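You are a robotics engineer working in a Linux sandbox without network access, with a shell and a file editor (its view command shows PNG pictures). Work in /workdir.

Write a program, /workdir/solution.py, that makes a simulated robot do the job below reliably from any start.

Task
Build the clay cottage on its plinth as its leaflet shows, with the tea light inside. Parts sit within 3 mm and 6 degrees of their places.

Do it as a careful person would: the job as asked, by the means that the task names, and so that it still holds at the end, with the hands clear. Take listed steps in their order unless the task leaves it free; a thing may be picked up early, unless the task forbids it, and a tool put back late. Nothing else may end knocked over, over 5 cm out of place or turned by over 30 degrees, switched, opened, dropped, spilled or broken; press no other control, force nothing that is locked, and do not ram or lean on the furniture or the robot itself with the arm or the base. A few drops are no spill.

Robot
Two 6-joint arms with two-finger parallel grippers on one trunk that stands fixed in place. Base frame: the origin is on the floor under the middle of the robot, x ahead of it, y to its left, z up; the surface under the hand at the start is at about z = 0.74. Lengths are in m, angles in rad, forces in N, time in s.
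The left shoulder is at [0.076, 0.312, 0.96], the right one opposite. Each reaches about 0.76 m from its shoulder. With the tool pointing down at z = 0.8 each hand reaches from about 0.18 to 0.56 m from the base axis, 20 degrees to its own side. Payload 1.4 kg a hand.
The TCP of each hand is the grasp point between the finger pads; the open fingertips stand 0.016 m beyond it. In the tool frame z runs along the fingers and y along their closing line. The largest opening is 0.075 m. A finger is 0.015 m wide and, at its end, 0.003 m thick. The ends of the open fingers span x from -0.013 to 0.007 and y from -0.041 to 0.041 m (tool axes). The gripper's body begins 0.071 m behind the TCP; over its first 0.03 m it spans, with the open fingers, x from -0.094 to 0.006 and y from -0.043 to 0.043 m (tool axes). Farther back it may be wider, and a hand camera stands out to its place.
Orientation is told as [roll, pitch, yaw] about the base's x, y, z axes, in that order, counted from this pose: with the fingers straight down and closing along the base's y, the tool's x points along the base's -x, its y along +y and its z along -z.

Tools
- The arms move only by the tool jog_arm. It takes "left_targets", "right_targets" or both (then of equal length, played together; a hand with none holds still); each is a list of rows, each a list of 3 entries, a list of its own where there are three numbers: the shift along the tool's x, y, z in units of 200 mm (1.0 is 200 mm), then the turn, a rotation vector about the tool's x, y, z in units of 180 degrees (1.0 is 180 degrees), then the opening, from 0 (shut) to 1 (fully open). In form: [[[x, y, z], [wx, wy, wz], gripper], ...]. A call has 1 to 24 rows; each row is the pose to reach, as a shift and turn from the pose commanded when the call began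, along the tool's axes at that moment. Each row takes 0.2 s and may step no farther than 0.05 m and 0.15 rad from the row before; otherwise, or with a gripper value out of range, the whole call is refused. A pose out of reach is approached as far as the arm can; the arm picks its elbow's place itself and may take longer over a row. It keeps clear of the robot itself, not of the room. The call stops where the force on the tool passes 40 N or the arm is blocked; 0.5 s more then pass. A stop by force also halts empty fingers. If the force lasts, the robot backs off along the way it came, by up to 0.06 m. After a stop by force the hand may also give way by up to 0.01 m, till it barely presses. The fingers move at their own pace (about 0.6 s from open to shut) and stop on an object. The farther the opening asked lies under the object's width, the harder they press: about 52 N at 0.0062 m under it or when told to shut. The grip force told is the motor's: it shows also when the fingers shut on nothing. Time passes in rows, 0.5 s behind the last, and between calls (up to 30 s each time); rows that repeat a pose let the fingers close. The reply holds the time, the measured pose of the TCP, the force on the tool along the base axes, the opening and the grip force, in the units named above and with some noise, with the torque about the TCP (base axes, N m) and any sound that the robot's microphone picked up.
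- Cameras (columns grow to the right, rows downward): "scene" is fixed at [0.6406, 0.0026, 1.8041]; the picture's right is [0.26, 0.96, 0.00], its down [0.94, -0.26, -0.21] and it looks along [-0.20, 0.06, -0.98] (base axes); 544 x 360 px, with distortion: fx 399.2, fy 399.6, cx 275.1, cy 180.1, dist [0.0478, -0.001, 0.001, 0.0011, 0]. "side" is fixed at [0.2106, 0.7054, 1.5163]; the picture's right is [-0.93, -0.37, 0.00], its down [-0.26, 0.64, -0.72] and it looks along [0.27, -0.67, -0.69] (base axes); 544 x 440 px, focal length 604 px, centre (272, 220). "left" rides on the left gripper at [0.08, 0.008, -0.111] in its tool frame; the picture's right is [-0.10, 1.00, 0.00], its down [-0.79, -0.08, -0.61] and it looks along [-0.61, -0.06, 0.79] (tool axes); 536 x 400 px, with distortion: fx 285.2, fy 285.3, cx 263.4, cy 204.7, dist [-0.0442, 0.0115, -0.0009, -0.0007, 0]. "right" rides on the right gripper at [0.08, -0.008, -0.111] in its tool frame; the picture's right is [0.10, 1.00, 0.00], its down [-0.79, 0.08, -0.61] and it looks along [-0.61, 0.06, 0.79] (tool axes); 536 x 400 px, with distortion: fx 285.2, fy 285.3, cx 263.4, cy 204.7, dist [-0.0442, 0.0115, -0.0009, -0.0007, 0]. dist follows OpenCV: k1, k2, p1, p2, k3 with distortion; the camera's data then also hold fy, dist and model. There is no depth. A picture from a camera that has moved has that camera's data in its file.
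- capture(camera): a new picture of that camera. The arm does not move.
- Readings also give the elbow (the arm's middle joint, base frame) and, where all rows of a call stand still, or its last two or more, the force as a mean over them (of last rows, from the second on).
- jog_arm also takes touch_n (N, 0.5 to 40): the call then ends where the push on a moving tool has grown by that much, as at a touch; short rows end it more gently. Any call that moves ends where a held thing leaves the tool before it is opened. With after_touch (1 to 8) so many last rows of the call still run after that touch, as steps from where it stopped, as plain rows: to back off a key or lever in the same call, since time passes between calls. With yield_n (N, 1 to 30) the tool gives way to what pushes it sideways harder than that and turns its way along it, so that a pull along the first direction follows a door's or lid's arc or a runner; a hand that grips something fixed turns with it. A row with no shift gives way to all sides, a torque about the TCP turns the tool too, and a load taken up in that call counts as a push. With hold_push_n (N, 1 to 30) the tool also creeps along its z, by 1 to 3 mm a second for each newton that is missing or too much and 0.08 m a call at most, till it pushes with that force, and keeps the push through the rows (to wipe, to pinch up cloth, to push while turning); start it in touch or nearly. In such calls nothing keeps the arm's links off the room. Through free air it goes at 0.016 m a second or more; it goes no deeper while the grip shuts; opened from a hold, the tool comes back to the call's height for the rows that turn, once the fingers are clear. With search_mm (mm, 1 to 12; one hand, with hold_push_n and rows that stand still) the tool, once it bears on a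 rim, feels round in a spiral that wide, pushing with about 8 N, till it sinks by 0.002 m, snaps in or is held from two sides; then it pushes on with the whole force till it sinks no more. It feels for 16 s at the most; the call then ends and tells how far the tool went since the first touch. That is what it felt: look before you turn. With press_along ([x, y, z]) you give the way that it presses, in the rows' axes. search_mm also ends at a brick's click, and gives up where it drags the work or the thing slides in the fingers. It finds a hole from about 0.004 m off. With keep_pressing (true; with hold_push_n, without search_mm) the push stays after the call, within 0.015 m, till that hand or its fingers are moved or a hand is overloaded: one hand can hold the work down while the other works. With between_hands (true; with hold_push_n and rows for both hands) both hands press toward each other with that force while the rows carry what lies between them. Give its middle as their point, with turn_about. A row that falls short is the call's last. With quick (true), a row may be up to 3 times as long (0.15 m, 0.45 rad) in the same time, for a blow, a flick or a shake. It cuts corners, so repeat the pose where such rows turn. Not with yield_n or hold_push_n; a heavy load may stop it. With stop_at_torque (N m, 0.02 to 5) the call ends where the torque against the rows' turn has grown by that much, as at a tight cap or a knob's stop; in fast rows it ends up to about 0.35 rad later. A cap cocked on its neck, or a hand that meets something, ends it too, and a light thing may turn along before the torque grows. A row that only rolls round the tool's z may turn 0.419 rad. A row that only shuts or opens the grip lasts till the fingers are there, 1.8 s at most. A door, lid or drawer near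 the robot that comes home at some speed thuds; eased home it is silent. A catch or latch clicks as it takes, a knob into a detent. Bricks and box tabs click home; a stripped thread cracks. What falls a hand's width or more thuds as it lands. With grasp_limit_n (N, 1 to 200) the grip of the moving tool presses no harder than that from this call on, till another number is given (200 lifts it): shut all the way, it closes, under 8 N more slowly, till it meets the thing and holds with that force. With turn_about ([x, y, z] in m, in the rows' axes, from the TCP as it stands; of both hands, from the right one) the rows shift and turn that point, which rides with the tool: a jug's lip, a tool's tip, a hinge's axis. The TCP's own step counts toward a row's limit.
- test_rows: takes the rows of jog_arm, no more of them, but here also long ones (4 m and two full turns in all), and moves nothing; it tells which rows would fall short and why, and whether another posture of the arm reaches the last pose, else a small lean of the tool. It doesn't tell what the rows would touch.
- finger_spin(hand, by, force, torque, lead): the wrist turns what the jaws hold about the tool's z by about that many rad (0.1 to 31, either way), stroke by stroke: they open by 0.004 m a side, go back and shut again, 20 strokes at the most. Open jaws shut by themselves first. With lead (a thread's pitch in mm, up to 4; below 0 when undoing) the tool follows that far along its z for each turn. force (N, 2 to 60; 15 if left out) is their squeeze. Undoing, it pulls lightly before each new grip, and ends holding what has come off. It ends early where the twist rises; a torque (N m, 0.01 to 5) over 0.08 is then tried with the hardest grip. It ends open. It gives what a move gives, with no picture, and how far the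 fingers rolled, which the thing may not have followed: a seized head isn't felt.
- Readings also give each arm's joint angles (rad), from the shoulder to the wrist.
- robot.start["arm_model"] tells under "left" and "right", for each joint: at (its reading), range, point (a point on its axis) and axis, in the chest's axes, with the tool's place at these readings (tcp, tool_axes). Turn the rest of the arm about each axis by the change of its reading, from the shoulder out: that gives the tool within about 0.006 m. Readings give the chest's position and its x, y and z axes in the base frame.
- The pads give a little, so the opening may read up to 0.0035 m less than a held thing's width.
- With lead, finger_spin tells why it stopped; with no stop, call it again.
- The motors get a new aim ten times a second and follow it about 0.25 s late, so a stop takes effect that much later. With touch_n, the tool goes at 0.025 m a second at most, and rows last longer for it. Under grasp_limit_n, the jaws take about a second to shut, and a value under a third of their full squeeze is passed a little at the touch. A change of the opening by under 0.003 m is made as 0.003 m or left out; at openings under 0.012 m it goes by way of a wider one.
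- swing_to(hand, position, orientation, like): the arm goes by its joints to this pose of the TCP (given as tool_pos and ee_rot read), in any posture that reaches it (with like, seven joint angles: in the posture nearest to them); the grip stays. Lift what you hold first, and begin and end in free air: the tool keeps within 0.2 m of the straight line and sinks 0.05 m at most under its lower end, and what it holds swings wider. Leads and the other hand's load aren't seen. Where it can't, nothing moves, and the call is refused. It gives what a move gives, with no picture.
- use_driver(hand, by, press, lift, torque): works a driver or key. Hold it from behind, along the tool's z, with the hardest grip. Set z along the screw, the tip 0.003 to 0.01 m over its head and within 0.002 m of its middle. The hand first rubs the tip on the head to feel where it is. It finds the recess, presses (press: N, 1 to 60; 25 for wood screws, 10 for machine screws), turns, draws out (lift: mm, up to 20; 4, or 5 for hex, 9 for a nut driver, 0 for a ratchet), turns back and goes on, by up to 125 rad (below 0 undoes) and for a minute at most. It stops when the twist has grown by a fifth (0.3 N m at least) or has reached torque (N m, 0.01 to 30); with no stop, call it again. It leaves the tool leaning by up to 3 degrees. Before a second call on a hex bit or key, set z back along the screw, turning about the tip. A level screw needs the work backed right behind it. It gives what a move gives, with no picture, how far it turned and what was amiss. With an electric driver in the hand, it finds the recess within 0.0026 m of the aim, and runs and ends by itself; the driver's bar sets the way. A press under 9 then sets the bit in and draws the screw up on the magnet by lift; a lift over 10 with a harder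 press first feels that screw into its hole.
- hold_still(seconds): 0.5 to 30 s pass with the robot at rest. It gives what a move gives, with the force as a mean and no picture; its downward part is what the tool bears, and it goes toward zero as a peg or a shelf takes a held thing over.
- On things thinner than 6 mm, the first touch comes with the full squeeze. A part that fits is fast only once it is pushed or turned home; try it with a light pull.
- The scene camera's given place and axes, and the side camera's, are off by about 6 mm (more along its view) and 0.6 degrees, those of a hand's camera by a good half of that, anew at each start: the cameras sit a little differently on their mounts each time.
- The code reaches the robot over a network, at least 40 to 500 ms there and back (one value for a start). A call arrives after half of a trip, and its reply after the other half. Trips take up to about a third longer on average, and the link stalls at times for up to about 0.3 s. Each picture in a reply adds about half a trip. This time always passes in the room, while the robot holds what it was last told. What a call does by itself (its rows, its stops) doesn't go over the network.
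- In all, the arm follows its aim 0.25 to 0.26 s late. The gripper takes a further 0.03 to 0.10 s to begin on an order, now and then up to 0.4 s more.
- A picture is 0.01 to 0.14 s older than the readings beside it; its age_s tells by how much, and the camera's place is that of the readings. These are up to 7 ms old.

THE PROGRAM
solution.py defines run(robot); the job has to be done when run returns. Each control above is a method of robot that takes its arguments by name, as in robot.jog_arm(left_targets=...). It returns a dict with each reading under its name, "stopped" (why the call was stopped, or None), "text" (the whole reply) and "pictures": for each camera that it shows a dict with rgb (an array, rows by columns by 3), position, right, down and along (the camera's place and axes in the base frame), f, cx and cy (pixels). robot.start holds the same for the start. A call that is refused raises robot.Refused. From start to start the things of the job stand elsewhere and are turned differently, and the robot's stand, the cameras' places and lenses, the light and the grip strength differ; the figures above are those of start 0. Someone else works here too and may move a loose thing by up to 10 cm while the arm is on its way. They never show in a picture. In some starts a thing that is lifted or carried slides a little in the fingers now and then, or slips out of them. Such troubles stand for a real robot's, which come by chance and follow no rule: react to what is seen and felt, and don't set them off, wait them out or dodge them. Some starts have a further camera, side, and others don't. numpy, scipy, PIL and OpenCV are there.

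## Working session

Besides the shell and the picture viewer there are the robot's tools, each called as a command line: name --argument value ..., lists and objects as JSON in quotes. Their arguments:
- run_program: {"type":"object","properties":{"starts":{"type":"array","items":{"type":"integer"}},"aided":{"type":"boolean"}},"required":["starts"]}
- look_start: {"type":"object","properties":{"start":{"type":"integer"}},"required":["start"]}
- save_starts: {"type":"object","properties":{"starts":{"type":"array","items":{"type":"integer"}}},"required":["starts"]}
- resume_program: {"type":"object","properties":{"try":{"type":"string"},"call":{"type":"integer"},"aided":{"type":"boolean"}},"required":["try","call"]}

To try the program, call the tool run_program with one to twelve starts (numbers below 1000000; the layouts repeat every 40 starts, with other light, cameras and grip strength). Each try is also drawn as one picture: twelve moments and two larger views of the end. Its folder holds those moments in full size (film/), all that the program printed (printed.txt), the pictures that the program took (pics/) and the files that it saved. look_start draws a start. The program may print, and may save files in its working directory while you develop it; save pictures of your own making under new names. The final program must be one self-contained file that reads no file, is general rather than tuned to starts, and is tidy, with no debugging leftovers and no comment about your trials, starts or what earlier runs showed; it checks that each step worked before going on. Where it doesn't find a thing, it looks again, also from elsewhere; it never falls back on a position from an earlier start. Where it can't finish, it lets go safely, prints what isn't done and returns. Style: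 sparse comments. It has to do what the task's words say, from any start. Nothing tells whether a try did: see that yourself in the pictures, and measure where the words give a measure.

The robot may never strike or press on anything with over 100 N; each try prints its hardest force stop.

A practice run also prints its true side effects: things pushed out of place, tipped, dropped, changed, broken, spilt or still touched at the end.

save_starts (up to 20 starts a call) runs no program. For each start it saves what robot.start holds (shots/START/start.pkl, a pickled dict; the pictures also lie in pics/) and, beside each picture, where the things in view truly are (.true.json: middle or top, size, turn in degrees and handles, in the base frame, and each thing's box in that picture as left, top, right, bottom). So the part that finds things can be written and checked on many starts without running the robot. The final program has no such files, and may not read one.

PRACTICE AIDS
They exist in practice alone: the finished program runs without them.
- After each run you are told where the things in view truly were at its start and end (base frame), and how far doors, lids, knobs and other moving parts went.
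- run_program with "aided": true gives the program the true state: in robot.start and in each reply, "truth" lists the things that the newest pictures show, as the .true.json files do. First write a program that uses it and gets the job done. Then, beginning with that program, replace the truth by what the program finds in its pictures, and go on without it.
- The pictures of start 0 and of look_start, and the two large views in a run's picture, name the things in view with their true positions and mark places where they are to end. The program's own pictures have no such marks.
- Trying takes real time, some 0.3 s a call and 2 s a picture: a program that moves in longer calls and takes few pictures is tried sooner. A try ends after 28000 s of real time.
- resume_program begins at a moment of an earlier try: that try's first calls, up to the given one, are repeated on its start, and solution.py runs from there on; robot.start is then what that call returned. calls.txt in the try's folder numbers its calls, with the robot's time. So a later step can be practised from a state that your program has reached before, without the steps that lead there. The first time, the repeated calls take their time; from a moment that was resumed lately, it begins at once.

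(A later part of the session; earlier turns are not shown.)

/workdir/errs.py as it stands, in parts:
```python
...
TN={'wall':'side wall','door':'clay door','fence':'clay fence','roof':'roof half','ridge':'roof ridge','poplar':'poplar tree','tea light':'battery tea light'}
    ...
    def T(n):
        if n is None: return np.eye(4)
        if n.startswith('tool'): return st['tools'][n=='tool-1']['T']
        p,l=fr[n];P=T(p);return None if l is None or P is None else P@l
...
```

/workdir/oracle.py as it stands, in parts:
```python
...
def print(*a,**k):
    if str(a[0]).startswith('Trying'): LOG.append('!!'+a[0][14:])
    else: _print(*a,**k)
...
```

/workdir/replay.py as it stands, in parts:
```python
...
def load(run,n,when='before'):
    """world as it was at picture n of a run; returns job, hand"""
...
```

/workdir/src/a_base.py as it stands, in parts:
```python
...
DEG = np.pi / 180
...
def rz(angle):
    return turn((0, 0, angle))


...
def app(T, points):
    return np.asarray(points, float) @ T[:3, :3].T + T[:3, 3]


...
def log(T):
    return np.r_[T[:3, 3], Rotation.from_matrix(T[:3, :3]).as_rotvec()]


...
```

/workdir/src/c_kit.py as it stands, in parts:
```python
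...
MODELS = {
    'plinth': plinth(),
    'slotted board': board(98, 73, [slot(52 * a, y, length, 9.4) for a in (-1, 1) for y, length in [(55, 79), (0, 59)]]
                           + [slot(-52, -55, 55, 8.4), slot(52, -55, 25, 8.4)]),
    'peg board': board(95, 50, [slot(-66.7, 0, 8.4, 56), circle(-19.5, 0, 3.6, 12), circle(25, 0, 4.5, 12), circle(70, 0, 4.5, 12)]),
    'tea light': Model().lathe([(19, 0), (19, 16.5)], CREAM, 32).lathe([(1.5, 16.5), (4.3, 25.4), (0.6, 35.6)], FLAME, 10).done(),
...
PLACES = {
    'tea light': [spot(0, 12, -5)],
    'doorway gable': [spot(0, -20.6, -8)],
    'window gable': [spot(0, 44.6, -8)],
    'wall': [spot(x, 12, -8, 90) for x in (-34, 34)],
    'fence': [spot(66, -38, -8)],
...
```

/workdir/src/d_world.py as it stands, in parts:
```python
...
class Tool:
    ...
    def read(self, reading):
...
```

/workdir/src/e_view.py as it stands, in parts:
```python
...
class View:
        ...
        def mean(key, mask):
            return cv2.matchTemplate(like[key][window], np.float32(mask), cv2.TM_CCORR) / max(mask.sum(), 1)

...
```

```bash
cd /workdir && cp -r src src_old12 && python3 chk.py 039_ 2>&1 | tail -30; cat chk.py; cat summ.py
```

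```text
39_start173 tea 0.4/0 doo 0.6/0 win 1.0/0 wal 0.8/0 wal 0.6/0 fen 0.6/0 doo 1.2/0 roo 1.3/35 roo -1.8/35 rid 1.7/0 chi 1.6/0 pop 0.5/0 rou 0.7/0
39_start321 tea 0.7/0 doo 1.3/0 win 0.3/0 wal 1.3/0 wal 1.4/0 fen 1.4/0 doo 1.1/0 roo -0.9/35 roo -0.1/35 rid 2.0/0 chi 1.3/0 pop 1.1/0 rou 1.5/0
39_start323 tea 0.2/0 doo 0.6/0 win 1.3/0 wal 1.0/0 wal 1.2/0 fen 0.3/0 doo 0.9/0 roo 1.0/35 roo 1.5/35 rid 1.9/0 chi 2.2/0 pop 1.7/0 rou 0.9/0
39_start327 tea 1.1/0 doo 1.6/0 win 0.9/0 wal 1.8/0 wal 1.5/0 fen 0.3/0 doo 0.6/0 roo -0.1/35 roo -0.8/35 rid 1.7/0 chi 2.3/0 pop 0.6/0 rou 1.4/0
39_start330 tea 0.6/0 doo 0.4/0 win 1.3/1 wal 0.6/0 wal 1.6/0 fen 0.3/0 doo 0.7/0 roo 0.6/35 roo -0.3/35 rid 0.7/0 chi 0.6/0 pop 1.4/0 rou 0.7/0
39_start337 tea 0.9/0 doo 1.6/0 win 1.4/2 wal 1.6/0 wal 1.4/0 fen 0.5/0 doo 1.0/0 roo 0.9/35 roo 1.5/35 rid 2.2/0 chi 2.1/0 pop 1.1/0 rou 1.3/0
39_start342 tea 1.4/0 doo 1.0/0 win 1.3/0 wal 1.6/0 wal 1.0/0 fen 0.7/0 doo 1.4/0 roo 1.7/35 roo 1.6/35 rid 2.1/0 chi 3.1/0 pop 1.4/0 rou 1.0/0
39_start345 tea 0.6/0 doo 0.4/0 win 1.2/0 wal 0.5/0 wal 1.2/0 fen 0.7/0 doo 0.7/0 roo 1.4/35 roo 1.3/35 rid 1.5/0 chi 2.5/0 pop 0.5/0 rou 0.5/0
39_start348 tea 1.1/0 doo 0.4/0 win 1.1/0 wal 1.1/0 wal 0.9/0 fen 0.1/0 doo 0.8/0 roo 0.4/35 roo 0.3/35 rid 0.5/0 chi 1.3/0 pop 0.8/0 rou 0.8/0
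39_start352 tea 1.2/0 doo 0.8/0 win 1.8/0 wal 1.4/0 wal 1.4/0 fen 1.4/0 doo 1.2/0 roo 0.5/35 roo 1.5/35 rid 2.5/0 chi 2.4/0 pop 1.6/0 rou 1.5/0
39_start356 tea 0.7/0 doo 0.3/0 win 0.4/0 wal 0.8/0 wal 0.7/0 fen 1.2/0 doo 0.6/0 roo 0.1/35 roo 2.1/35 rid 1.7/0 chi 1.6/0 pop 1.0/0 rou 0.8/0
39_start359 tea 1.1/0 doo 0.4/0 win 0.4/0 wal 0.6/0 wal 0.7/0 fen 0.4/0 doo 0.8/0 roo -0.3/35 roo -1.4/35 rid 0.4/0 chi 0.2/0 pop 1.8/0 rou 0.3/0
# chk.py RUNS : true end errors (aided logs)
exec(open('/workdir/errs.py').read().split("if __name__")[0])
for d in sorted(sum([glob.glob('/workdir/runs/'+a+'*') for a in sys.argv[1:]],[])):
    S=pickle.load(open(d+'/log.pkl','rb'));last={}
    for e in S[-8:]:
        names={x['name'] for x in e['truth'] or []}
        for n in names:
            l=[x for x in e['truth'] if x['name']==n]
            if len(l)>=len(last.get(n,[])): last[n]=l
    pl=last['cottage plinth'][0];out=[]
    for kind in PLACES:
        V=MODELS[kind].verts;m=(V.min(0)+V.max(0))/2
        for t in last.get(TN.get(kind,kind),[]):
            c=rz(pl['yaw']*DEG).T@(np.array(t['centre'])-pl['centre'])+(0,0,-0.007)
            def mid(P): W=app(P,V);return (W.min(0)+W.max(0))/2
            g=min((c-app(P,m) for P in PLACES[kind]),key=norm)*1e3
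            out.append('%s %.1f/%d'%(kind[:3],norm(g) if kind!='roof' else g[1],t['tilt']))
    print(d[-11:],' '.join(out))
import sys,re,glob
for d in sorted(glob.glob('/workdir/runs/%s*'%sys.argv[1])):
    out=[];first=None;last=0
    for l in open(d+'/log.txt'):
        w=l.split()
        if len(w)<2: continue
        m=re.search(r'#(\d+)',l)
        if m: last=int(m.group(1))
        if w[1]=='IN': out.append('%s%s'%(w[2],'' if w[4]=='1' else ':'+w[4]))
        elif w[1]=='DONE' and w[-1]!='True': out.append('~')
        elif w[1]=='TROUBLE': out.append('[#%d %s]'%(last,' '.join(w[4:])[4:34]))
        elif w[1] in('SLIDE','FETCH','RELAY','REST','STRAIGHTEN','REFUSED'): out.append(w[1]+'#%d'%last)
        elif w[1]=='TEXT' and w[2]!='None': out.append('STOP#%d'%last)
        elif w[1]=='END': out.append(l.strip())
        elif 'Traceback' in l: out.append('CRASH')
    print(d.split('/')[-1],' '.join(out))
```

```bash
cd /workdir && python3 summ.py 039_ ; for d in runs/039_*; do echo $d; grep -E "DONE (roof|ridge|chimney)" $d/log.txt | awk '{printf "%s ", $0} END {print ""}' | sed 's/  */ /g; s/DONE//g'; grep -E "final (roof|ridge|chimney)" $d/log.txt | tail -4 | awk '{printf "%s ", $0} END {print ""}' | sed 's/  */ /g; s/final//g'; done
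```

```text
039_start173 RELAY#15 r2 ~ SLIDE#31 [#34 plinth is not where it was] SLIDE#38 tea gW gD w2 w2 w1 w1:2 door fen r2:3 r1:2 rid:2 chi rnd pop 1329 END real 1795 cpu 289 []
039_start321 tea gD gW w1 w1 w2 w2 fen door r1 FETCH#156 SLIDE#156 r2:2 SLIDE#187 rid chi rnd ~ STRAIGHTEN#249 pop STRAIGHTEN#273 SLIDE#279 1512 END real 1859 cpu 312 []
039_start323 RELAY#16 tea ~ SLIDE#32 [#34 plinth is not where it was] RELAY#38 tea ~ SLIDE#54 tea SLIDE#75 gD gW w1 w1 w2 w2 fen door r2:2 r1:2 rid:3 chi rnd pop 1500 END real 1920 cpu 313 []
039_start327 SLIDE#15 tea SLIDE#36 gW gD w2 w2 w1 w1 door fen SLIDE#149 r2:2 RELAY#179 r1 ~ r1:3 rid:3 [#291 chimney does not go into its p] chi:3 pop rnd:2 1538 END real 2089 cpu 364 []
039_start330 RELAY#15 tea ~ SLIDE#33 tea SLIDE#56 gD gW w1 w1 w2 w2 fen door SLIDE#166 r1:2 r2:3 rid:2 STRAIGHTEN#253 rid:2 STRAIGHTEN#274 chi pop rnd 1438 END real 1840 cpu 283 []
039_start337 SLIDE#15 tea SLIDE#36 gD gW w1 w1 w2 w2 fen door SLIDE#147 r2 RELAY#175 r1 ~ r1:3 ~ STRAIGHTEN#216 r1:2 STRAIGHTEN#237 r2:2 rid chi rnd pop 1483 END real 1945 cpu 324 []
039_start342 tea gW gD w2 w2 w1 w1 door fen r1:2 RELAY#163 r2 ~ r2:2 rid:2 chi rnd pop 1234 END real 1637 cpu 247 []
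039_start345 SLIDE#15 tea SLIDE#37 gD gW w1 w1 w2 w2 fen door SLIDE#151 r2:4 r1:2 rid chi rnd pop 1360 END real 1742 cpu 280 []
039_start348 RELAY#15 tea ~ SLIDE#31 tea SLIDE#53 gW gD w2 w2 w1 w1 door:2 fen SLIDE#168 r1 FETCH#193 SLIDE#193 SLIDE#193 SLIDE#193 SLIDE#193 SLIDE#193 SLIDE#193 SLIDE#193 SLIDE#193 SLIDE#193 SLIDE#193 SLIDE#193 SLIDE#193 SLIDE#193 SLIDE#193 SLIDE#193 SLIDE#193 SLIDE#193 RELAY#199 r2 ~ r2:2 rid:3 chi pop rnd 1469 END real 1867 cpu 291 []
039_start352 tea [#65 doorway gable does not go into] gD:3 gW w1 w1 w2 w2 fen door r1:2 STOP#202 [#202 right arm was stopped] r2:2 rid chi [#290 round tree does not go into it] rnd pop 1659 END real 1944 cpu 294 []
039_start356 SLIDE#16 tea:2 gD gW w1 w1 w2 w2 fen door:2 SLIDE#154 RELAY#159 r1 ~ r2 r1:4 rid:4 chi rnd pop 1299 END real 1746 cpu 272 []
039_start359 SLIDE#19 [#21 plinth is not where it was] SLIDE#25 tea SLIDE#46 [#59 se is out of the left arm's re] [#70 se is out of the left arm's re] gW SLIDE#96 gD w2 w2 w1 w1 door fen SLIDE#192 RELAY#201 r1 ~ r1 FETCH#237 SLIDE#237 RELAY#244 r2 ~ r2:2 rid:2 chi rnd pop 1806 END real 2188 cpu 373 []
runs/039_start173
 168  roof 2 [75.8 272.4 -34.2 6.6 -33.5 -19.4] False 871  roof 2 [-0.6 0.9 -0.6 0.2 0.5 0.0] True 927  roof 1 [0.1 1.3 0.1 0.1 0.9 0.3] True 1024  ridge [0.7 0.9 -0.2 0.2 0.3 0.1] True 1119  chimney [-2.1 -0.6 -0.3 0.1 -0.1 0.2] True 
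1317  roof 1 [0.4 1.7 0.1 0.0 0.5 -0.1] 1317  roof 2 [-0.0 0.6 -0.2 0.0 -0.1 -0.0] 1317  ridge [0.4 1.1 -0.2 -0.3 0.0 0.1] 1317  chimney [-1.9 -1.0 -0.4 -0.4 0.2 0.2] 
runs/039_start321
 742  roof 1 [-0.8 0.1 -0.6 0.1 0.8 -0.1] True 874  roof 2 [-0.3 -0.9 0.2 0.8 0.1 -0.2] True 1038  ridge [0.6 1.4 -0.2 0.0 -0.2 -0.4] True 1173  chimney [1.6 -0.9 -0.4 -0.1 -0.3 -0.8] True 
1500  roof 1 [0.2 0.9 -0.3 -0.1 1.2 0.2] 1500  roof 2 [0.2 0.4 -0.6 0.3 0.2 0.2] 1500  ridge [1.0 1.2 -0.5 -0.0 0.1 0.0] 1500  chimney [1.3 -0.8 -0.7 0.5 -0.5 -0.8] 
runs/039_start323
1004  roof 2 [0.3 0.1 0.0 0.1 0.6 0.2] True 1088  roof 1 [-0.4 -0.4 -0.1 -0.1 0.5 0.0] True 1200  ridge [0.8 -0.8 -0.4 0.4 -0.0 0.2] True 1300  chimney [-0.3 1.5 -0.5 -0.4 0.3 0.3] True 
1488  roof 1 [0.0 -0.9 -0.9 -0.1 -1.0 0.0] 1488  roof 2 [0.5 0.9 -0.1 -0.2 -0.7 0.2] 1488  ridge [1.2 -0.7 -0.3 0.2 0.1 0.2] 1488  chimney [-0.0 1.5 -0.5 -0.6 -0.4 0.3] 
runs/039_start327
 829  roof 2 [-0.3 -0.4 -0.5 -0.0 1.0 -0.3] True 904  roof 1 [-154.5 -74.5 -195.5 -54.6 -1.2 169.4] False 978  roof 1 [0.1 0.0 -0.2 -0.1 0.3 -0.4] True 1112  ridge [0.2 0.5 -0.4 0.1 0.2 0.2] True 1328  chimney [0.7 -1.0 -0.2 0.5 0.4 0.8] True 
1527  roof 1 [0.1 -0.1 -0.8 0.2 -1.2 0.0] 1527  roof 2 [0.3 0.5 -0.2 -0.1 0.3 -0.2] 1527  ridge [0.9 -1.3 -0.2 -0.2 -0.2 0.5] 1527  chimney [0.5 -1.6 -0.3 0.3 0.3 0.8] 
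runs/039_start330
 875  roof 1 [0.1 0.9 0.1 -0.1 0.6 0.2] True 942  roof 2 [-0.5 -0.7 -0.2 0.3 0.7 0.2] True 1058  ridge [0.7 1.8 -0.4 0.1 0.1 -0.2] True 1148  ridge [1.2 0.3 -0.1 0.1 -0.2 -0.1] True 1254  chimney [-0.7 1.4 -0.5 0.0 -0.1 -0.3] True 
1427  roof 1 [0.5 -0.5 0.1 -0.2 -0.5 -0.1] 1427  roof 2 [-0.0 -0.7 -0.4 0.0 0.9 -0.0] 1427  ridge [1.1 -0.3 -0.3 -0.1 -0.2 -0.5] 1427  chimney [-0.8 1.0 -0.4 0.1 0.5 -0.3] 
runs/039_start337
 818  roof 2 [-0.7 1.7 -0.2 -0.3 0.9 0.5] True 884  roof 1 [-252.9 102.6 -264.2 18.1 -31.9 -58.4] False 955  roof 1 [-0.5 -3.4 -0.2 -0.8 1.0 -0.5] False 1021  roof 1 [-0.4 -0.6 -0.3 -0.1 1.4 -0.2] True 1078  roof 2 [0.0 0.5 -0.1 -0.1 1.0 0.1] True 1179  ridge [0.2 0.0 -0.3 0.2 -0.0 0.0] True 1292  chimney [-0.6 0.7 -0.2 0.2 0.3 -0.1] True 
1474  roof 1 [0.2 -1.0 -0.4 -0.4 -0.4 0.1] 1474  roof 2 [0.1 1.1 -0.3 0.2 0.4 0.5] 1474  ridge [0.5 0.7 -0.2 0.3 -0.1 0.2] 1474  chimney [-0.3 1.0 -0.4 0.1 0.2 -0.1] 
runs/039_start342
 722  roof 1 [-0.1 0.7 -0.1 0.1 0.6 -0.0] True 783  roof 2 [-51.9 -172.5 -125.0 8.6 -32.9 -26.4] False 839  roof 2 [0.0 -0.3 -0.4 0.4 2.1 -0.2] True 936  ridge [-0.6 0.8 -0.6 0.4 -0.0 0.6] True 1033  chimney [-1.4 1.1 -0.3 -0.2 0.1 0.1] True 
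1226  roof 1 [0.2 1.4 -0.4 0.0 0.5 -0.0] 1226  roof 2 [-0.0 -0.8 -0.4 0.3 -0.1 -0.2] 1226  ridge [-0.7 1.8 -0.3 0.1 -0.2 -0.1] 1226  chimney [-1.2 1.5 -0.5 0.1 0.2 0.1] 
runs/039_start345
 823  roof 2 [-0.2 0.5 -0.4 -0.1 1.3 0.4] True 897  roof 1 [-0.1 -1.2 -0.1 -0.7 0.8 -0.5] True 995  ridge [0.1 1.0 -0.3 0.3 0.3 0.4] True 1119  chimney [0.7 1.2 -0.4 -0.2 0.1 0.5] True 
1349  roof 1 [0.1 -0.5 0.0 0.2 -0.0 0.0] 1349  roof 2 [0.2 1.0 -0.4 -0.4 -0.2 0.1] 1349  ridge [0.6 1.6 -0.3 0.2 -0.1 0.2] 1349  chimney [1.0 1.5 -0.5 0.2 0.0 0.5] 
runs/039_start348
 891  roof 1 [0.0 -0.0 -0.2 0.3 0.4 -0.5] True 991  roof 2 [-204.3 226.7 -231.5 39.4 -18.2 -123.7] False 1048  roof 2 [-0.7 0.3 -0.3 0.3 0.7 -0.1] True 1159  ridge [-0.9 0.2 -0.3 0.1 -0.0 0.1] True 1275  chimney [0.7 -0.8 -0.6 0.3 0.4 -0.3] True 
1461  roof 1 [0.2 -0.1 -0.1 0.1 0.1 -0.2] 1461  roof 2 [0.1 0.6 -0.2 0.4 0.8 0.2] 1461  ridge [-0.9 -0.2 -0.3 0.0 -0.2 -0.2] 1461  chimney [0.9 -0.8 -0.5 0.0 0.2 -0.3] 
runs/039_start352
 924  roof 1 [-0.4 -0.1 -0.2 0.0 1.1 0.4] True 1084  roof 2 [-0.8 -0.8 0.0 0.2 0.5 -0.3] True 1224  ridge [0.6 0.2 -0.2 0.3 -0.1 -0.2] True 1327  chimney [0.5 0.2 -0.4 0.4 0.2 -0.2] True 
1652  roof 1 [0.4 0.5 -0.0 -0.2 -0.0 0.1] 1652  roof 2 [-0.1 -1.6 -0.5 0.2 -0.1 -0.1] 1652  ridge [1.1 -1.3 -0.3 0.1 0.2 0.1] 1652  chimney [1.3 0.6 -0.4 0.5 0.6 -0.2] 
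runs/039_start356
 729  roof 1 [-195.1 -225.7 -224.9 48.5 -7.7 -153.9] False 767  roof 2 [-0.4 -0.0 -0.5 -0.7 0.8 0.2] True 858  roof 1 [0.1 1.1 -0.2 0.1 0.8 0.3] True 975  ridge [0.2 0.1 -0.5 0.1 -0.2 0.5] True 1093  chimney [0.1 -0.7 -0.6 0.1 0.2 0.6] True 
1290  roof 1 [0.0 0.9 -0.3 0.2 0.1 0.2] 1290  roof 2 [0.2 0.1 0.1 -0.4 0.0 -0.1] 1290  ridge [1.0 -0.4 -0.2 -0.3 -0.0 0.3] 1290  chimney [0.0 -1.2 -0.5 -0.1 -0.0 0.6] 
runs/039_start359
1140  roof 1 [19.1 -170.9 -74.4 -2.4 -34.2 7.7] False 1202  roof 1 [-0.1 -0.2 -0.5 -0.2 0.8 -0.0] True 1297  roof 2 [-51.0 161.2 -124.0 -21.6 -30.8 71.4] False 1365  roof 2 [0.3 0.4 0.1 -0.4 1.0 -0.6] True 1487  ridge [0.5 -0.4 -0.5 0.1 0.3 0.0] True 1591  chimney [-0.3 1.0 -0.6 -0.2 0.0 0.1] True 
1794  roof 1 [0.2 0.0 -0.3 -0.0 0.2 0.1] 1794  roof 2 [0.1 0.3 -0.0 -0.0 0.2 -0.2] 1794  ridge [0.6 -0.7 -0.3 0.1 -0.3 -0.1] 1794  chimney [0.2 0.8 -0.5 0.0 0.1 0.1] 
```

```bash
cd /workdir && cat src/h_plan.py | sed -n 1,130p; cat errs.py | head -40
```

```text
# ---------------------------------------------------------------- choosing grasps and viewpoints

# Per kind, in millimetres and degrees: the point between the pads, the closing line's heading,
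# the width there, how far the TCP stays behind that point, and a cost for the less sure holds.
GABLE_PINCHES = [(0, 0, 68, 0, 8, 0, 0), (16, 0, 57, 0, 8, 0, 0.3), (-16, 0, 57, 0, 8, 0, 0.3)]
WEBS = {'plinth': [(0, 12, 0, 56.4, 0), (0, 12, 90, 59.2, 0), (0, 58.5, 0, 19, 0.5), (54, -55, 0, 26.1, 0.7)],
        'slotted board': [(-52, -27.7, 0, 46.1, 0.8), (-52, -66.1, 0, 13.8, 1.2), (-52, 27.5, 0, 45.6, 0.8), (52, 27.5, 0, 45.6, 0.8)],
        'peg board': [(-83, 0, 90, 24.1, 1.3)]}
PINCHES = {
    **{kind: [(x, y, -3.5, yaw + flip, width, 11.5, cost) for flip in (0, 180) for x, y, yaw, width, cost in webs] for kind, webs in WEBS.items()},
    'tea light': [(0, 0, 13, 0, 38, 10, 0), (0, 0, 14, 0, 38, 11, 0.2)],
    'doorway gable': GABLE_PINCHES,
    'window gable': GABLE_PINCHES,
    'wall': [(x, 0, z, 0, 8, 0, abs(x) / 60 + (z - 45) / 40) for x in (0, -12, 12) for z in (45, 52)],
    'fence': [(x, 0, 30, 0, 7, 1, abs(x) / 50) for x in (0, -11, 11)],
    'door': [(0, 0, 38, 0, 7, 0, 0), (5, 0, 37, 0, 7, 3, 0.4), (-5, 0, 37, 0, 7, 3, 0.4)],
    'roof': [(2, 0, z, yaw, 20, 10.5, cost) for yaw in (0, 180) for z, cost in [(15, 0), (17, 0.5)]] + [
        (0, y, z, yaw, 48.4, 11.5, 0.5 + z / 8 + abs(y) / 60) for yaw in (90, 270) for y in (0, -34, 34) for z in (6, 7.5)],
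    'ridge': [(0, y, 16.5, 90, 22, 9, abs(y) / 50) for y in (0, -20, 20)],
    'chimney': [(0, 0, 24, 0, 18.5, 8, 0)],
    'poplar': [(0, 0, 38, 0, 24.5, 6, 0)],
    'round tree': [(0, 0, 26, 0, 32, 7, 0)],
}
# A move sets a part's leading corner off its place by u, v and z, with the part tipped lengthwise and leaning
# crosswise, and pushes it along, across and down. Millimetres, degrees and newtons.
Move = collections.namedtuple('Move', 'u v z tip lean along across down', defaults=(0,) * 5)
# Where a part may catch: the move to wait in, the stages that lead on, the height and the play that show it is through,
# and a matrix that mirrors and turns the moves.
Gate = collections.namedtuple('Gate', 'hover stages through play side', defaults=(np.inf, np.eye(3)))
HOME = Move(0, 0, 0, down=3)


def across_groove(u, tip, rest):
    """A leaning plate is swept over a groove till its lower edge meets the far side, and is stood up in it."""
    return [[Move(u, -2.5, 7.3, tip, 8), Move(u, -2.5, 7.3, tip, 8, down=2.5), Move(u, 0.4, 6, tip, 8, across=3.5, down=2.5)],
            [Move(u, 0.4, max(rest, 4), tip, 8, across=0.7, down=2.5), Move(u, 0, rest, tip, down=2.5)]]


def along_groove(tip, rest):
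    """A tipped part is pushed on till its lower end meets the end of its hollow, and is set level."""
    return [[Move(0.4, 0, rest - 0.5, tip, along=3, down=1.5)], [Move(0.4, 0, rest / 3, 0.6 * tip, along=2.5, down=2), HOME]]


def groove(u, tip, rest):
    return Gate(Move(u, -2.5, 12, tip, 8), across_groove(u, tip, rest) + along_groove(tip, rest), 4)


def hole(depth, play=np.inf):
    return Gate(Move(0, 0, depth + 3), [[Move(0, 0, depth - 5)], [HOME]], depth / 2, play)


# A leaning trunk dips into its hole, is drawn against the far side and stood up.
PLANTING = Gate(Move(0, -3, 12, 0, 14), [[Move(0, -3, 7, 0, 14), Move(0, -3, 7, 0, 14, down=2), Move(0, 0.8, 6, 0, 14, across=1.9, down=2)],
                                         [Move(0, 0.4, 5, 0, 7, across=1, down=2.5), Move(0, 0, 3, down=2)], [HOME]], 4)
GATES = {
    'tea light': [Gate(Move(-3, 0, 8, 8), [[Move(-3, 0, 2.5, 8), Move(-3, 0, 2.5, 8, down=2)]] + along_groove(8, 2), 2.8)],
    'doorway gable': [groove(-3, 5, 1.6)],
    'window gable': [groove(-3, 5, 1.6)],
    # A wall first passes between the gables; at the end it pushes each gable's foot, which sets them upright.
    'wall': [Gate(Move(-2.5, 0, 68, 8), [[Move(-2.5, 0, 60, 8), Move(1.2, 0, 57, 8)], [Move(0.6, 0, 51, 5.6), Move(0, 0, 45)]], 56),
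             Gate(Move(0, -2.5, 12, 0, 8), across_groove(0, 0, 2.5) + [[Move(0.6, 0, 2.5, along=2.2)], [Move(-0.6, 0, 2.5, along=-2.2)], [HOME]], 4)],
    'fence': [groove(-3, 6, 2.9)],
    'door': [groove(-2.5, 8.5, 5)],
    'roof': [Gate(Move(-5, 0, 5), [[Move(-5, 0, 0), Move(-5, 0, 0, down=1.5), Move(0, 0, 0, down=1.5)]], 2.8, 0.7)],
    'ridge': [hole(9, 0.7)],
    'chimney': [hole(8)],
    'poplar': [PLANTING],
    'round tree': [PLANTING],
}
ONTO_TABLE = Gate(Move(0, 0, 8), [[Move(0, 0, -5)]], 7)
TAKE_GAP, LEAVE_GAP = 0.013, 0.008
AWKWARD, HOPELESS = 4.0, 6.5
Plan = collections.namedtuple('Plan', 'cost hand width take base leave')


def stroke_of(kind):
    return max(STROKE, (GATES[kind][0].hover.z + 11) * MM)


def sole(kind):
    return MODELS[kind].verts[MODELS[kind].verts[:, 2] < 1e-6]


def eased(gate, share):
    """The gate with only a share of its tilts and sweeps."""
    (hover,), *stages = [[Move(*np.multiply(move, share))._replace(z=move.z, down=move.down) for move in stage] for stage in [[gate.hover], *gate.stages]]
    return gate._replace(hover=hover, stages=stages)


def lead(kind, move, side):
    """What a move means: the part's pose from its place, the leading corner, and the force."""
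    corner = sole(kind).max(0) * (move.tip > 0, move.lean > 0, 0)
    offset = spot(move.u, move.v, move.z) @ pose(corner, turn(np.array([-move.lean, move.tip, 0]) * DEG)) @ pose(-corner)
    return pose(R=side) @ offset @ pose(R=side.T), side @ corner, side @ (move.along, move.across, -move.down)


def symmetry(kind):
    return np.array([spot(0, 0, 0, yaw) for yaw in range(0, 360, 20 if kind in ROUND else 360 if kind in ('roof', *WEBS) else 180)])


@functools.lru_cache(maxsize=None)
def grasps(kind):
    """Tool poses in the part's frame, with their widths and costs."""
    itself = Crowd([] if kind in WEBS else [Block(MODELS[kind], np.eye(4))], -1)
    found = [(spot(x, y, z, yaw) @ tool_pose((0, 0, 0), pitch=pitch * DEG) @ spot(0, 0, -depth), width * MM,
              cost + (kind in PLATES) * (max(abs(pitch) - 45, 0) / 12) ** 2)
             for x, y, z, yaw, width, depth, cost in PINCHES[kind] for pitch in np.linspace(-60, 60, 17)
             if kind not in WEBS or -20 < pitch < 40]
    return tuple(map(np.array, zip(*[(G, width, cost) for G, width, cost in found if itself.room(hand_shape(G, width + 0.004)) > 0])))


@functools.lru_cache(maxsize=None)
def scant_holds(kind):
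    """Holds that reach farther but only serve to drag a part: flatter, shallower and askew."""
    itself, found = Crowd([Block(MODELS[kind], np.eye(4))], -1), []
    for pinch, skew, back, pitch in itertools.product(PINCHES[kind], (0, -16, 16, -30, 30), (-4, 0, 4, 8), (-45, -30, 0, 30, 45, 51, 54, 57)):
        x, y, z, yaw, width, depth, _ = pinch
        G = spot(x, y, z, yaw + skew) @ spot(-back, 0, 0) @ tool_pose((0, 0, 0), pitch=pitch * DEG) @ spot(0, 0, -depth)
        pads = app(G, np.array([(4 * np.sign(pitch), side * (width / 2 / np.cos(skew * DEG) - 1.5), 12.5) for side in (1, -1)]) * MM)
        if itself.distances(pads).max() < 0 and itself.room(hand_shape(G, (width + 20) * MM)) > 0:
            found.append((G, width * MM, abs(skew) / 60 + max(back, 0) / 25))
    return tuple(map(np.array, zip(*found)))


def before_trunk(tools):
    return (tools[..., 0, :3] @ WRIST.verts.T).min(-1) + tools[..., 0, 3] - TRUNK.verts[:, 0].max()


# errs.py RUNS : looks after which a part's believed centre (rel. plinth) is off the truth, or was moved much
exec(open('/workdir/replay.py').read())
np.set_printoptions(precision=1,suppress=True,linewidth=200)
TN={'wall':'side wall','door':'clay door','fence':'clay fence','roof':'roof half','ridge':'roof ridge','poplar':'poplar tree','tea light':'battery tea light'}
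def poses(st):
    fr={k.rstrip('0123456789') if not k.startswith(('wall','roof')) else k[:6]:v for k,v in st['frames'].items()}
    def T(n):
        if n is None: return np.eye(4)
        if n.startswith('tool'): return st['tools'][n=='tool-1']['T']
        p,l=fr[n];P=T(p);return None if l is None or P is None else P@l
    return fr,T
def err(st,name,truth,pl):
    fr,T=poses(st);P,B=T(name),T('plinth');kind=name.rstrip(' 12')
    t=[x for x in truth if x['name']==TN.get(kind,kind)]
    if P is None or B is None or not t: return None
    V=MODELS[kind].verts;c=app(P,(V.min(0)+V.max(0))/2);t=min(t,key=lambda x:norm(x['centre']-c))
    return P[:3,:3].T@B[:3,:3]@(B[:3,:3].T@(c-app(B,(0,0,-0.007)))-rz(pl['yaw']*DEG).T@(np.array(t['centre'])-pl['centre']))*1e3
if __name__=='__main__':
  for d in sorted(sum([glob.glob('/workdir/runs/'+a+'*') for a in sys.argv[1:]],[])):
    S=pickle.load(open(d+'/log.pkl','rb'));pl=None
    for e in S:
        pl=next((x for x in e['truth'] or [] if x['name']=='cottage plinth'),pl)
        for h in e['after']['hands']:
            if h[1] and pl:
                a,b=poses(e['before'])[0][h[1]][1],poses(e['after'])[0][h[1]][1];m=log(inv(a)@b)*[1e3,1e3,1e3,57,57,57]
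                if norm(m[:3])>2.6 or norm(m[3:])>3: print(d[-11:],e['n'],h[1],'own' if poses(e['after'])[0][h[1]][0]=='tool%d'%SIGN[e['side']] else 'other',m,'err',err(e['before'],h[1],e['truth'],pl),err(e['after'],h[1],e['truth'],pl))
```

```bash
cd /workdir && cat > t.py <<'E'
exec(open('/workdir/errs.py').read().split("if __name__")[0])
rows=[]
for d in sorted(glob.glob('/workdir/runs/039_*')+glob.glob('/workdir/runs/038_*')):
    S=pickle.load(open(d+'/log.pkl','rb'));last={}
    for e in S[-8:]:
        names={x['name'] for x in e['truth'] or []}
        for n in names:
            l=[x for x in e['truth'] if x['name']==n]
            if len(l)>=len(last.get(n,[])): last[n]=l
    if 'chimney' not in last: continue
    pl=last['cottage plinth'][0];out={}
    for kind in PLACES:
        V=MODELS[kind].verts;m=(V.min(0)+V.max(0))/2
        for t in last.get(TN.get(kind,kind),[]):
            c=rz(pl['yaw']*DEG).T@(np.array(t['centre'])-pl['centre'])+(0,0,-0.007)
            out.setdefault(kind,[]).append(min((c-app(P,m) for P in PLACES[kind]),key=norm)*1e3)
    low=np.array(sum([out.get(k,[]) for k in ('doorway gable','window gable','wall','door','fence','tea light','poplar','round tree')],[]))
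    b=low.mean(0)
    print(d[-11:],'yaw %4.0f'%pl['yaw'],'bias',b,'sd',low.std(0)[:2],'base',(rz(pl['yaw']*DEG)@b)[:2],'roofs',[round((r-b)[1],1) for r in out['roof']],'ridge',out['ridge'][0]-b,'chi',out['chimney'][0]-b, 'chi base',(rz(pl['yaw']*DEG)@(out['chimney'][0]-b))[:2])
print(pl)
E
python3 t.py
```

```text
38_start163 yaw  -64 bias [ 0.4 -0.1 -0.1] sd [0.5 0.8] base [ 0.1 -0.4] roofs [np.float64(1.3), np.float64(0.7)] ridge [-0.5 -0.8 -0.3] chi [ 0.4 -1.2  0.3] chi base [-0.9 -0.9]
38_start165 yaw  -29 bias [ 0.9  0.1 -0.1] sd [0.4 0.7] base [ 0.8 -0.3] roofs [np.float64(0.5), np.float64(1.3)] ridge [ 0.5 -2.2 -0.3] chi [-0.4 -2.7  0.3] chi base [-1.7 -2.2]
38_start167 yaw  124 bias [ 0.3  0.5 -0.1] sd [0.3 0.5] base [-0.6 -0.1] roofs [np.float64(-1.0), np.float64(-0.2)] ridge [-0.7  1.1 -0.3] chi [-1.   2.5  0.3] chi base [-1.5 -2.2]
38_start169 yaw  153 bias [ 0.3  0.1 -0.1] sd [0.4 0.6] base [-0.3  0. ] roofs [np.float64(0.6), np.float64(0.2)] ridge [ 0.5  1.7 -0.3] chi [1.4 2.2 0.3] chi base [-2.2 -1.3]
38_start173 yaw -175 bias [  87.7 -120.7   -1.6] sd [ 84.9 181.9] base [-97.9 112.6] roofs [np.float64(33.7), np.float64(373.4)] ridge [ 33.  248.7 -78.8] chi [ 53.7 290.1 -90.2] chi base [ -28.2 -293.7]
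38_start175 yaw  -65 bias [ 1.2 -0.2 -0.1] sd [0.3 0.6] base [ 0.3 -1.2] roofs [np.float64(0.7), np.float64(-0.5)] ridge [-0.6 -1.  -0.3] chi [-0.6 -1.   0.3] chi base [-1.2  0.1]
38_start177 yaw  -49 bias [ 0.5 -0.2 -0.1] sd [0.5 0.7] base [ 0.2 -0.5] roofs [np.float64(1.7), np.float64(0.9)] ridge [-1.2 -2.  -0.3] chi [-1.2 -2.   0.3] chi base [-2.2 -0.4]
38_start179 yaw  166 bias [ 1.1  0.  -0.1] sd [0.4 0.5] base [-1.   0.2] roofs [np.float64(0.6), np.float64(-1.4)] ridge [ 0.9  0.8 -0.3] chi [-0.1  0.6  0.3] chi base [-0.  -0.6]
38_start184 yaw -120 bias [ 0.2 -0.  -0.1] sd [0.2 0.4] base [-0.1 -0.2] roofs [np.float64(1.4), np.float64(1.0)] ridge [-0.9 -0.8 -0.3] chi [-0.4 -1.7  0.3] chi base [-1.3  1.2]
38_start192 yaw  -90 bias [ 1.4 -0.5 -0.1] sd [0.6 0.7] base [-0.5 -1.4] roofs [np.float64(1.5), np.float64(0.5)] ridge [-0.4 -2.5 -0.3] chi [ 0.6 -2.5  0.3] chi base [-2.5 -0.6]
38_start199 yaw  152 bias [ 0.   0.1 -0.1] sd [0.4 0.6] base [-0.1 -0.1] roofs [np.float64(0.2), np.float64(0.6)] ridge [ 1.  -1.4 -0.3] chi [ 0.1 -1.8  0.3] chi base [0.7 1.7]
38_start308 yaw  -29 bias [ 1.   0.2 -0.1] sd [0.4 0.5] base [ 1.  -0.3] roofs [np.float64(-0.2), np.float64(-0.9)] ridge [-0.6 -0.5 -0.3] chi [-0.6 -0.5  0.3] chi base [-0.8 -0.2]
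39_start173 yaw  161 bias [ 0.1  0.  -0.1] sd [0.3 0.6] base [-0.1  0. ] roofs [np.float64(1.2), np.float64(-1.9)] ridge [-0.5 -1.6 -0.3] chi [-0.5 -1.6  0.3] chi base [1.  1.3]
39_start321 yaw  -82 bias [ 1.  -0.4 -0.1] sd [0.4 0.4] base [-0.2 -1. ] roofs [np.float64(-0.5), np.float64(0.3)] ridge [ 0.8  1.2 -0.3] chi [-0.1  1.4  0.3] chi base [1.3 0.3]
39_start323 yaw  -66 bias [ 0.5  0.2 -0.1] sd [0.4 0.7] base [ 0.3 -0.4] roofs [np.float64(0.8), np.float64(1.4)] ridge [ 1.2 -0.9 -0.3] chi [1.6 0.  0.3] chi base [ 0.7 -1.5]
39_start327 yaw  126 bias [ 0.5 -0.4 -0.1] sd [0.5 0.9] base [0.  0.6] roofs [np.float64(0.2), np.float64(-0.5)] ridge [-0.5  2.  -0.3] chi [-1.3  2.6  0.3] chi base [-1.3 -2.6]
39_start330 yaw  164 bias [ 0.2  0.2 -0.1] sd [0.5 0.7] base [-0.3 -0.1] roofs [np.float64(0.4), np.float64(-0.5)] ridge [-0.7  0.2 -0.3] chi [-0.7  0.2  0.3] chi base [ 0.6 -0.4]
39_start337 yaw  -49 bias [ 1.  -0.3 -0.1] sd [0.3 0.6] base [ 0.4 -0.9] roofs [np.float64(1.2), np.float64(1.7)] ridge [ 1.   1.2 -0.3] chi [1.  1.2 0.3] chi base [1.5 0. ]
39_start342 yaw  -95 bias [ 0.8  0.6 -0.1] sd [0.1 0.5] base [ 0.6 -0.9] roofs [np.float64(1.0), np.float64(1.0)] ridge [-1.   1.4 -0.3] chi [-1.1  2.4  0.3] chi base [2.5 0.9]
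39_start345 yaw  -74 bias [ 0.2 -0.1 -0.1] sd [0.2 0.6] base [-0.1 -0.3] roofs [np.float64(1.5), np.float64(1.4)] ridge [ 0.5  1.4 -0.3] chi [0.7 2.4 0.3] chi base [ 2.5 -0. ]
39_start348 yaw  -21 bias [ 0.4  0.4 -0.1] sd [0.2 0.6] base [0.5 0.2] roofs [np.float64(0.0), np.float64(-0.1)] ridge [-0.6 -0.7 -0.3] chi [-1.5 -1.   0.3] chi base [-1.8 -0.4]
39_start352 yaw  -89 bias [ 1.3  0.  -0.1] sd [0.3 0.5] base [ 0.1 -1.3] roofs [np.float64(0.4), np.float64(1.4)] ridge [ 0.9 -1.1 -0.3] chi [ 0.9 -1.1  0.3] chi base [-1.1 -1. ]
39_start356 yaw   73 bias [ 0.2  0.2 -0.1] sd [0.3 0.6] base [-0.1  0.2] roofs [np.float64(-0.0), np.float64(2.0)] ridge [-1.1  1.2 -0.3] chi [-1.1  1.2  0.3] chi base [-1.4 -0.7]
39_start359 yaw  155 bias [-0.  -0.3 -0.1] sd [0.4 0.6] base [0.1 0.3] roofs [np.float64(0.0), np.float64(-1.0)] ridge [-0.1  0.4 -0.3] chi [-0.1  0.4  0.3] chi base [-0.1 -0.4]
{'name': 'cottage plinth', 'centre': [0.422, 0.056, 0.747], 'size': [0.215, 0.136, 0.014], 'yaw': 155.0, 'tilt': 0, 'foot_top_z': [0.74, 0.754]}
```

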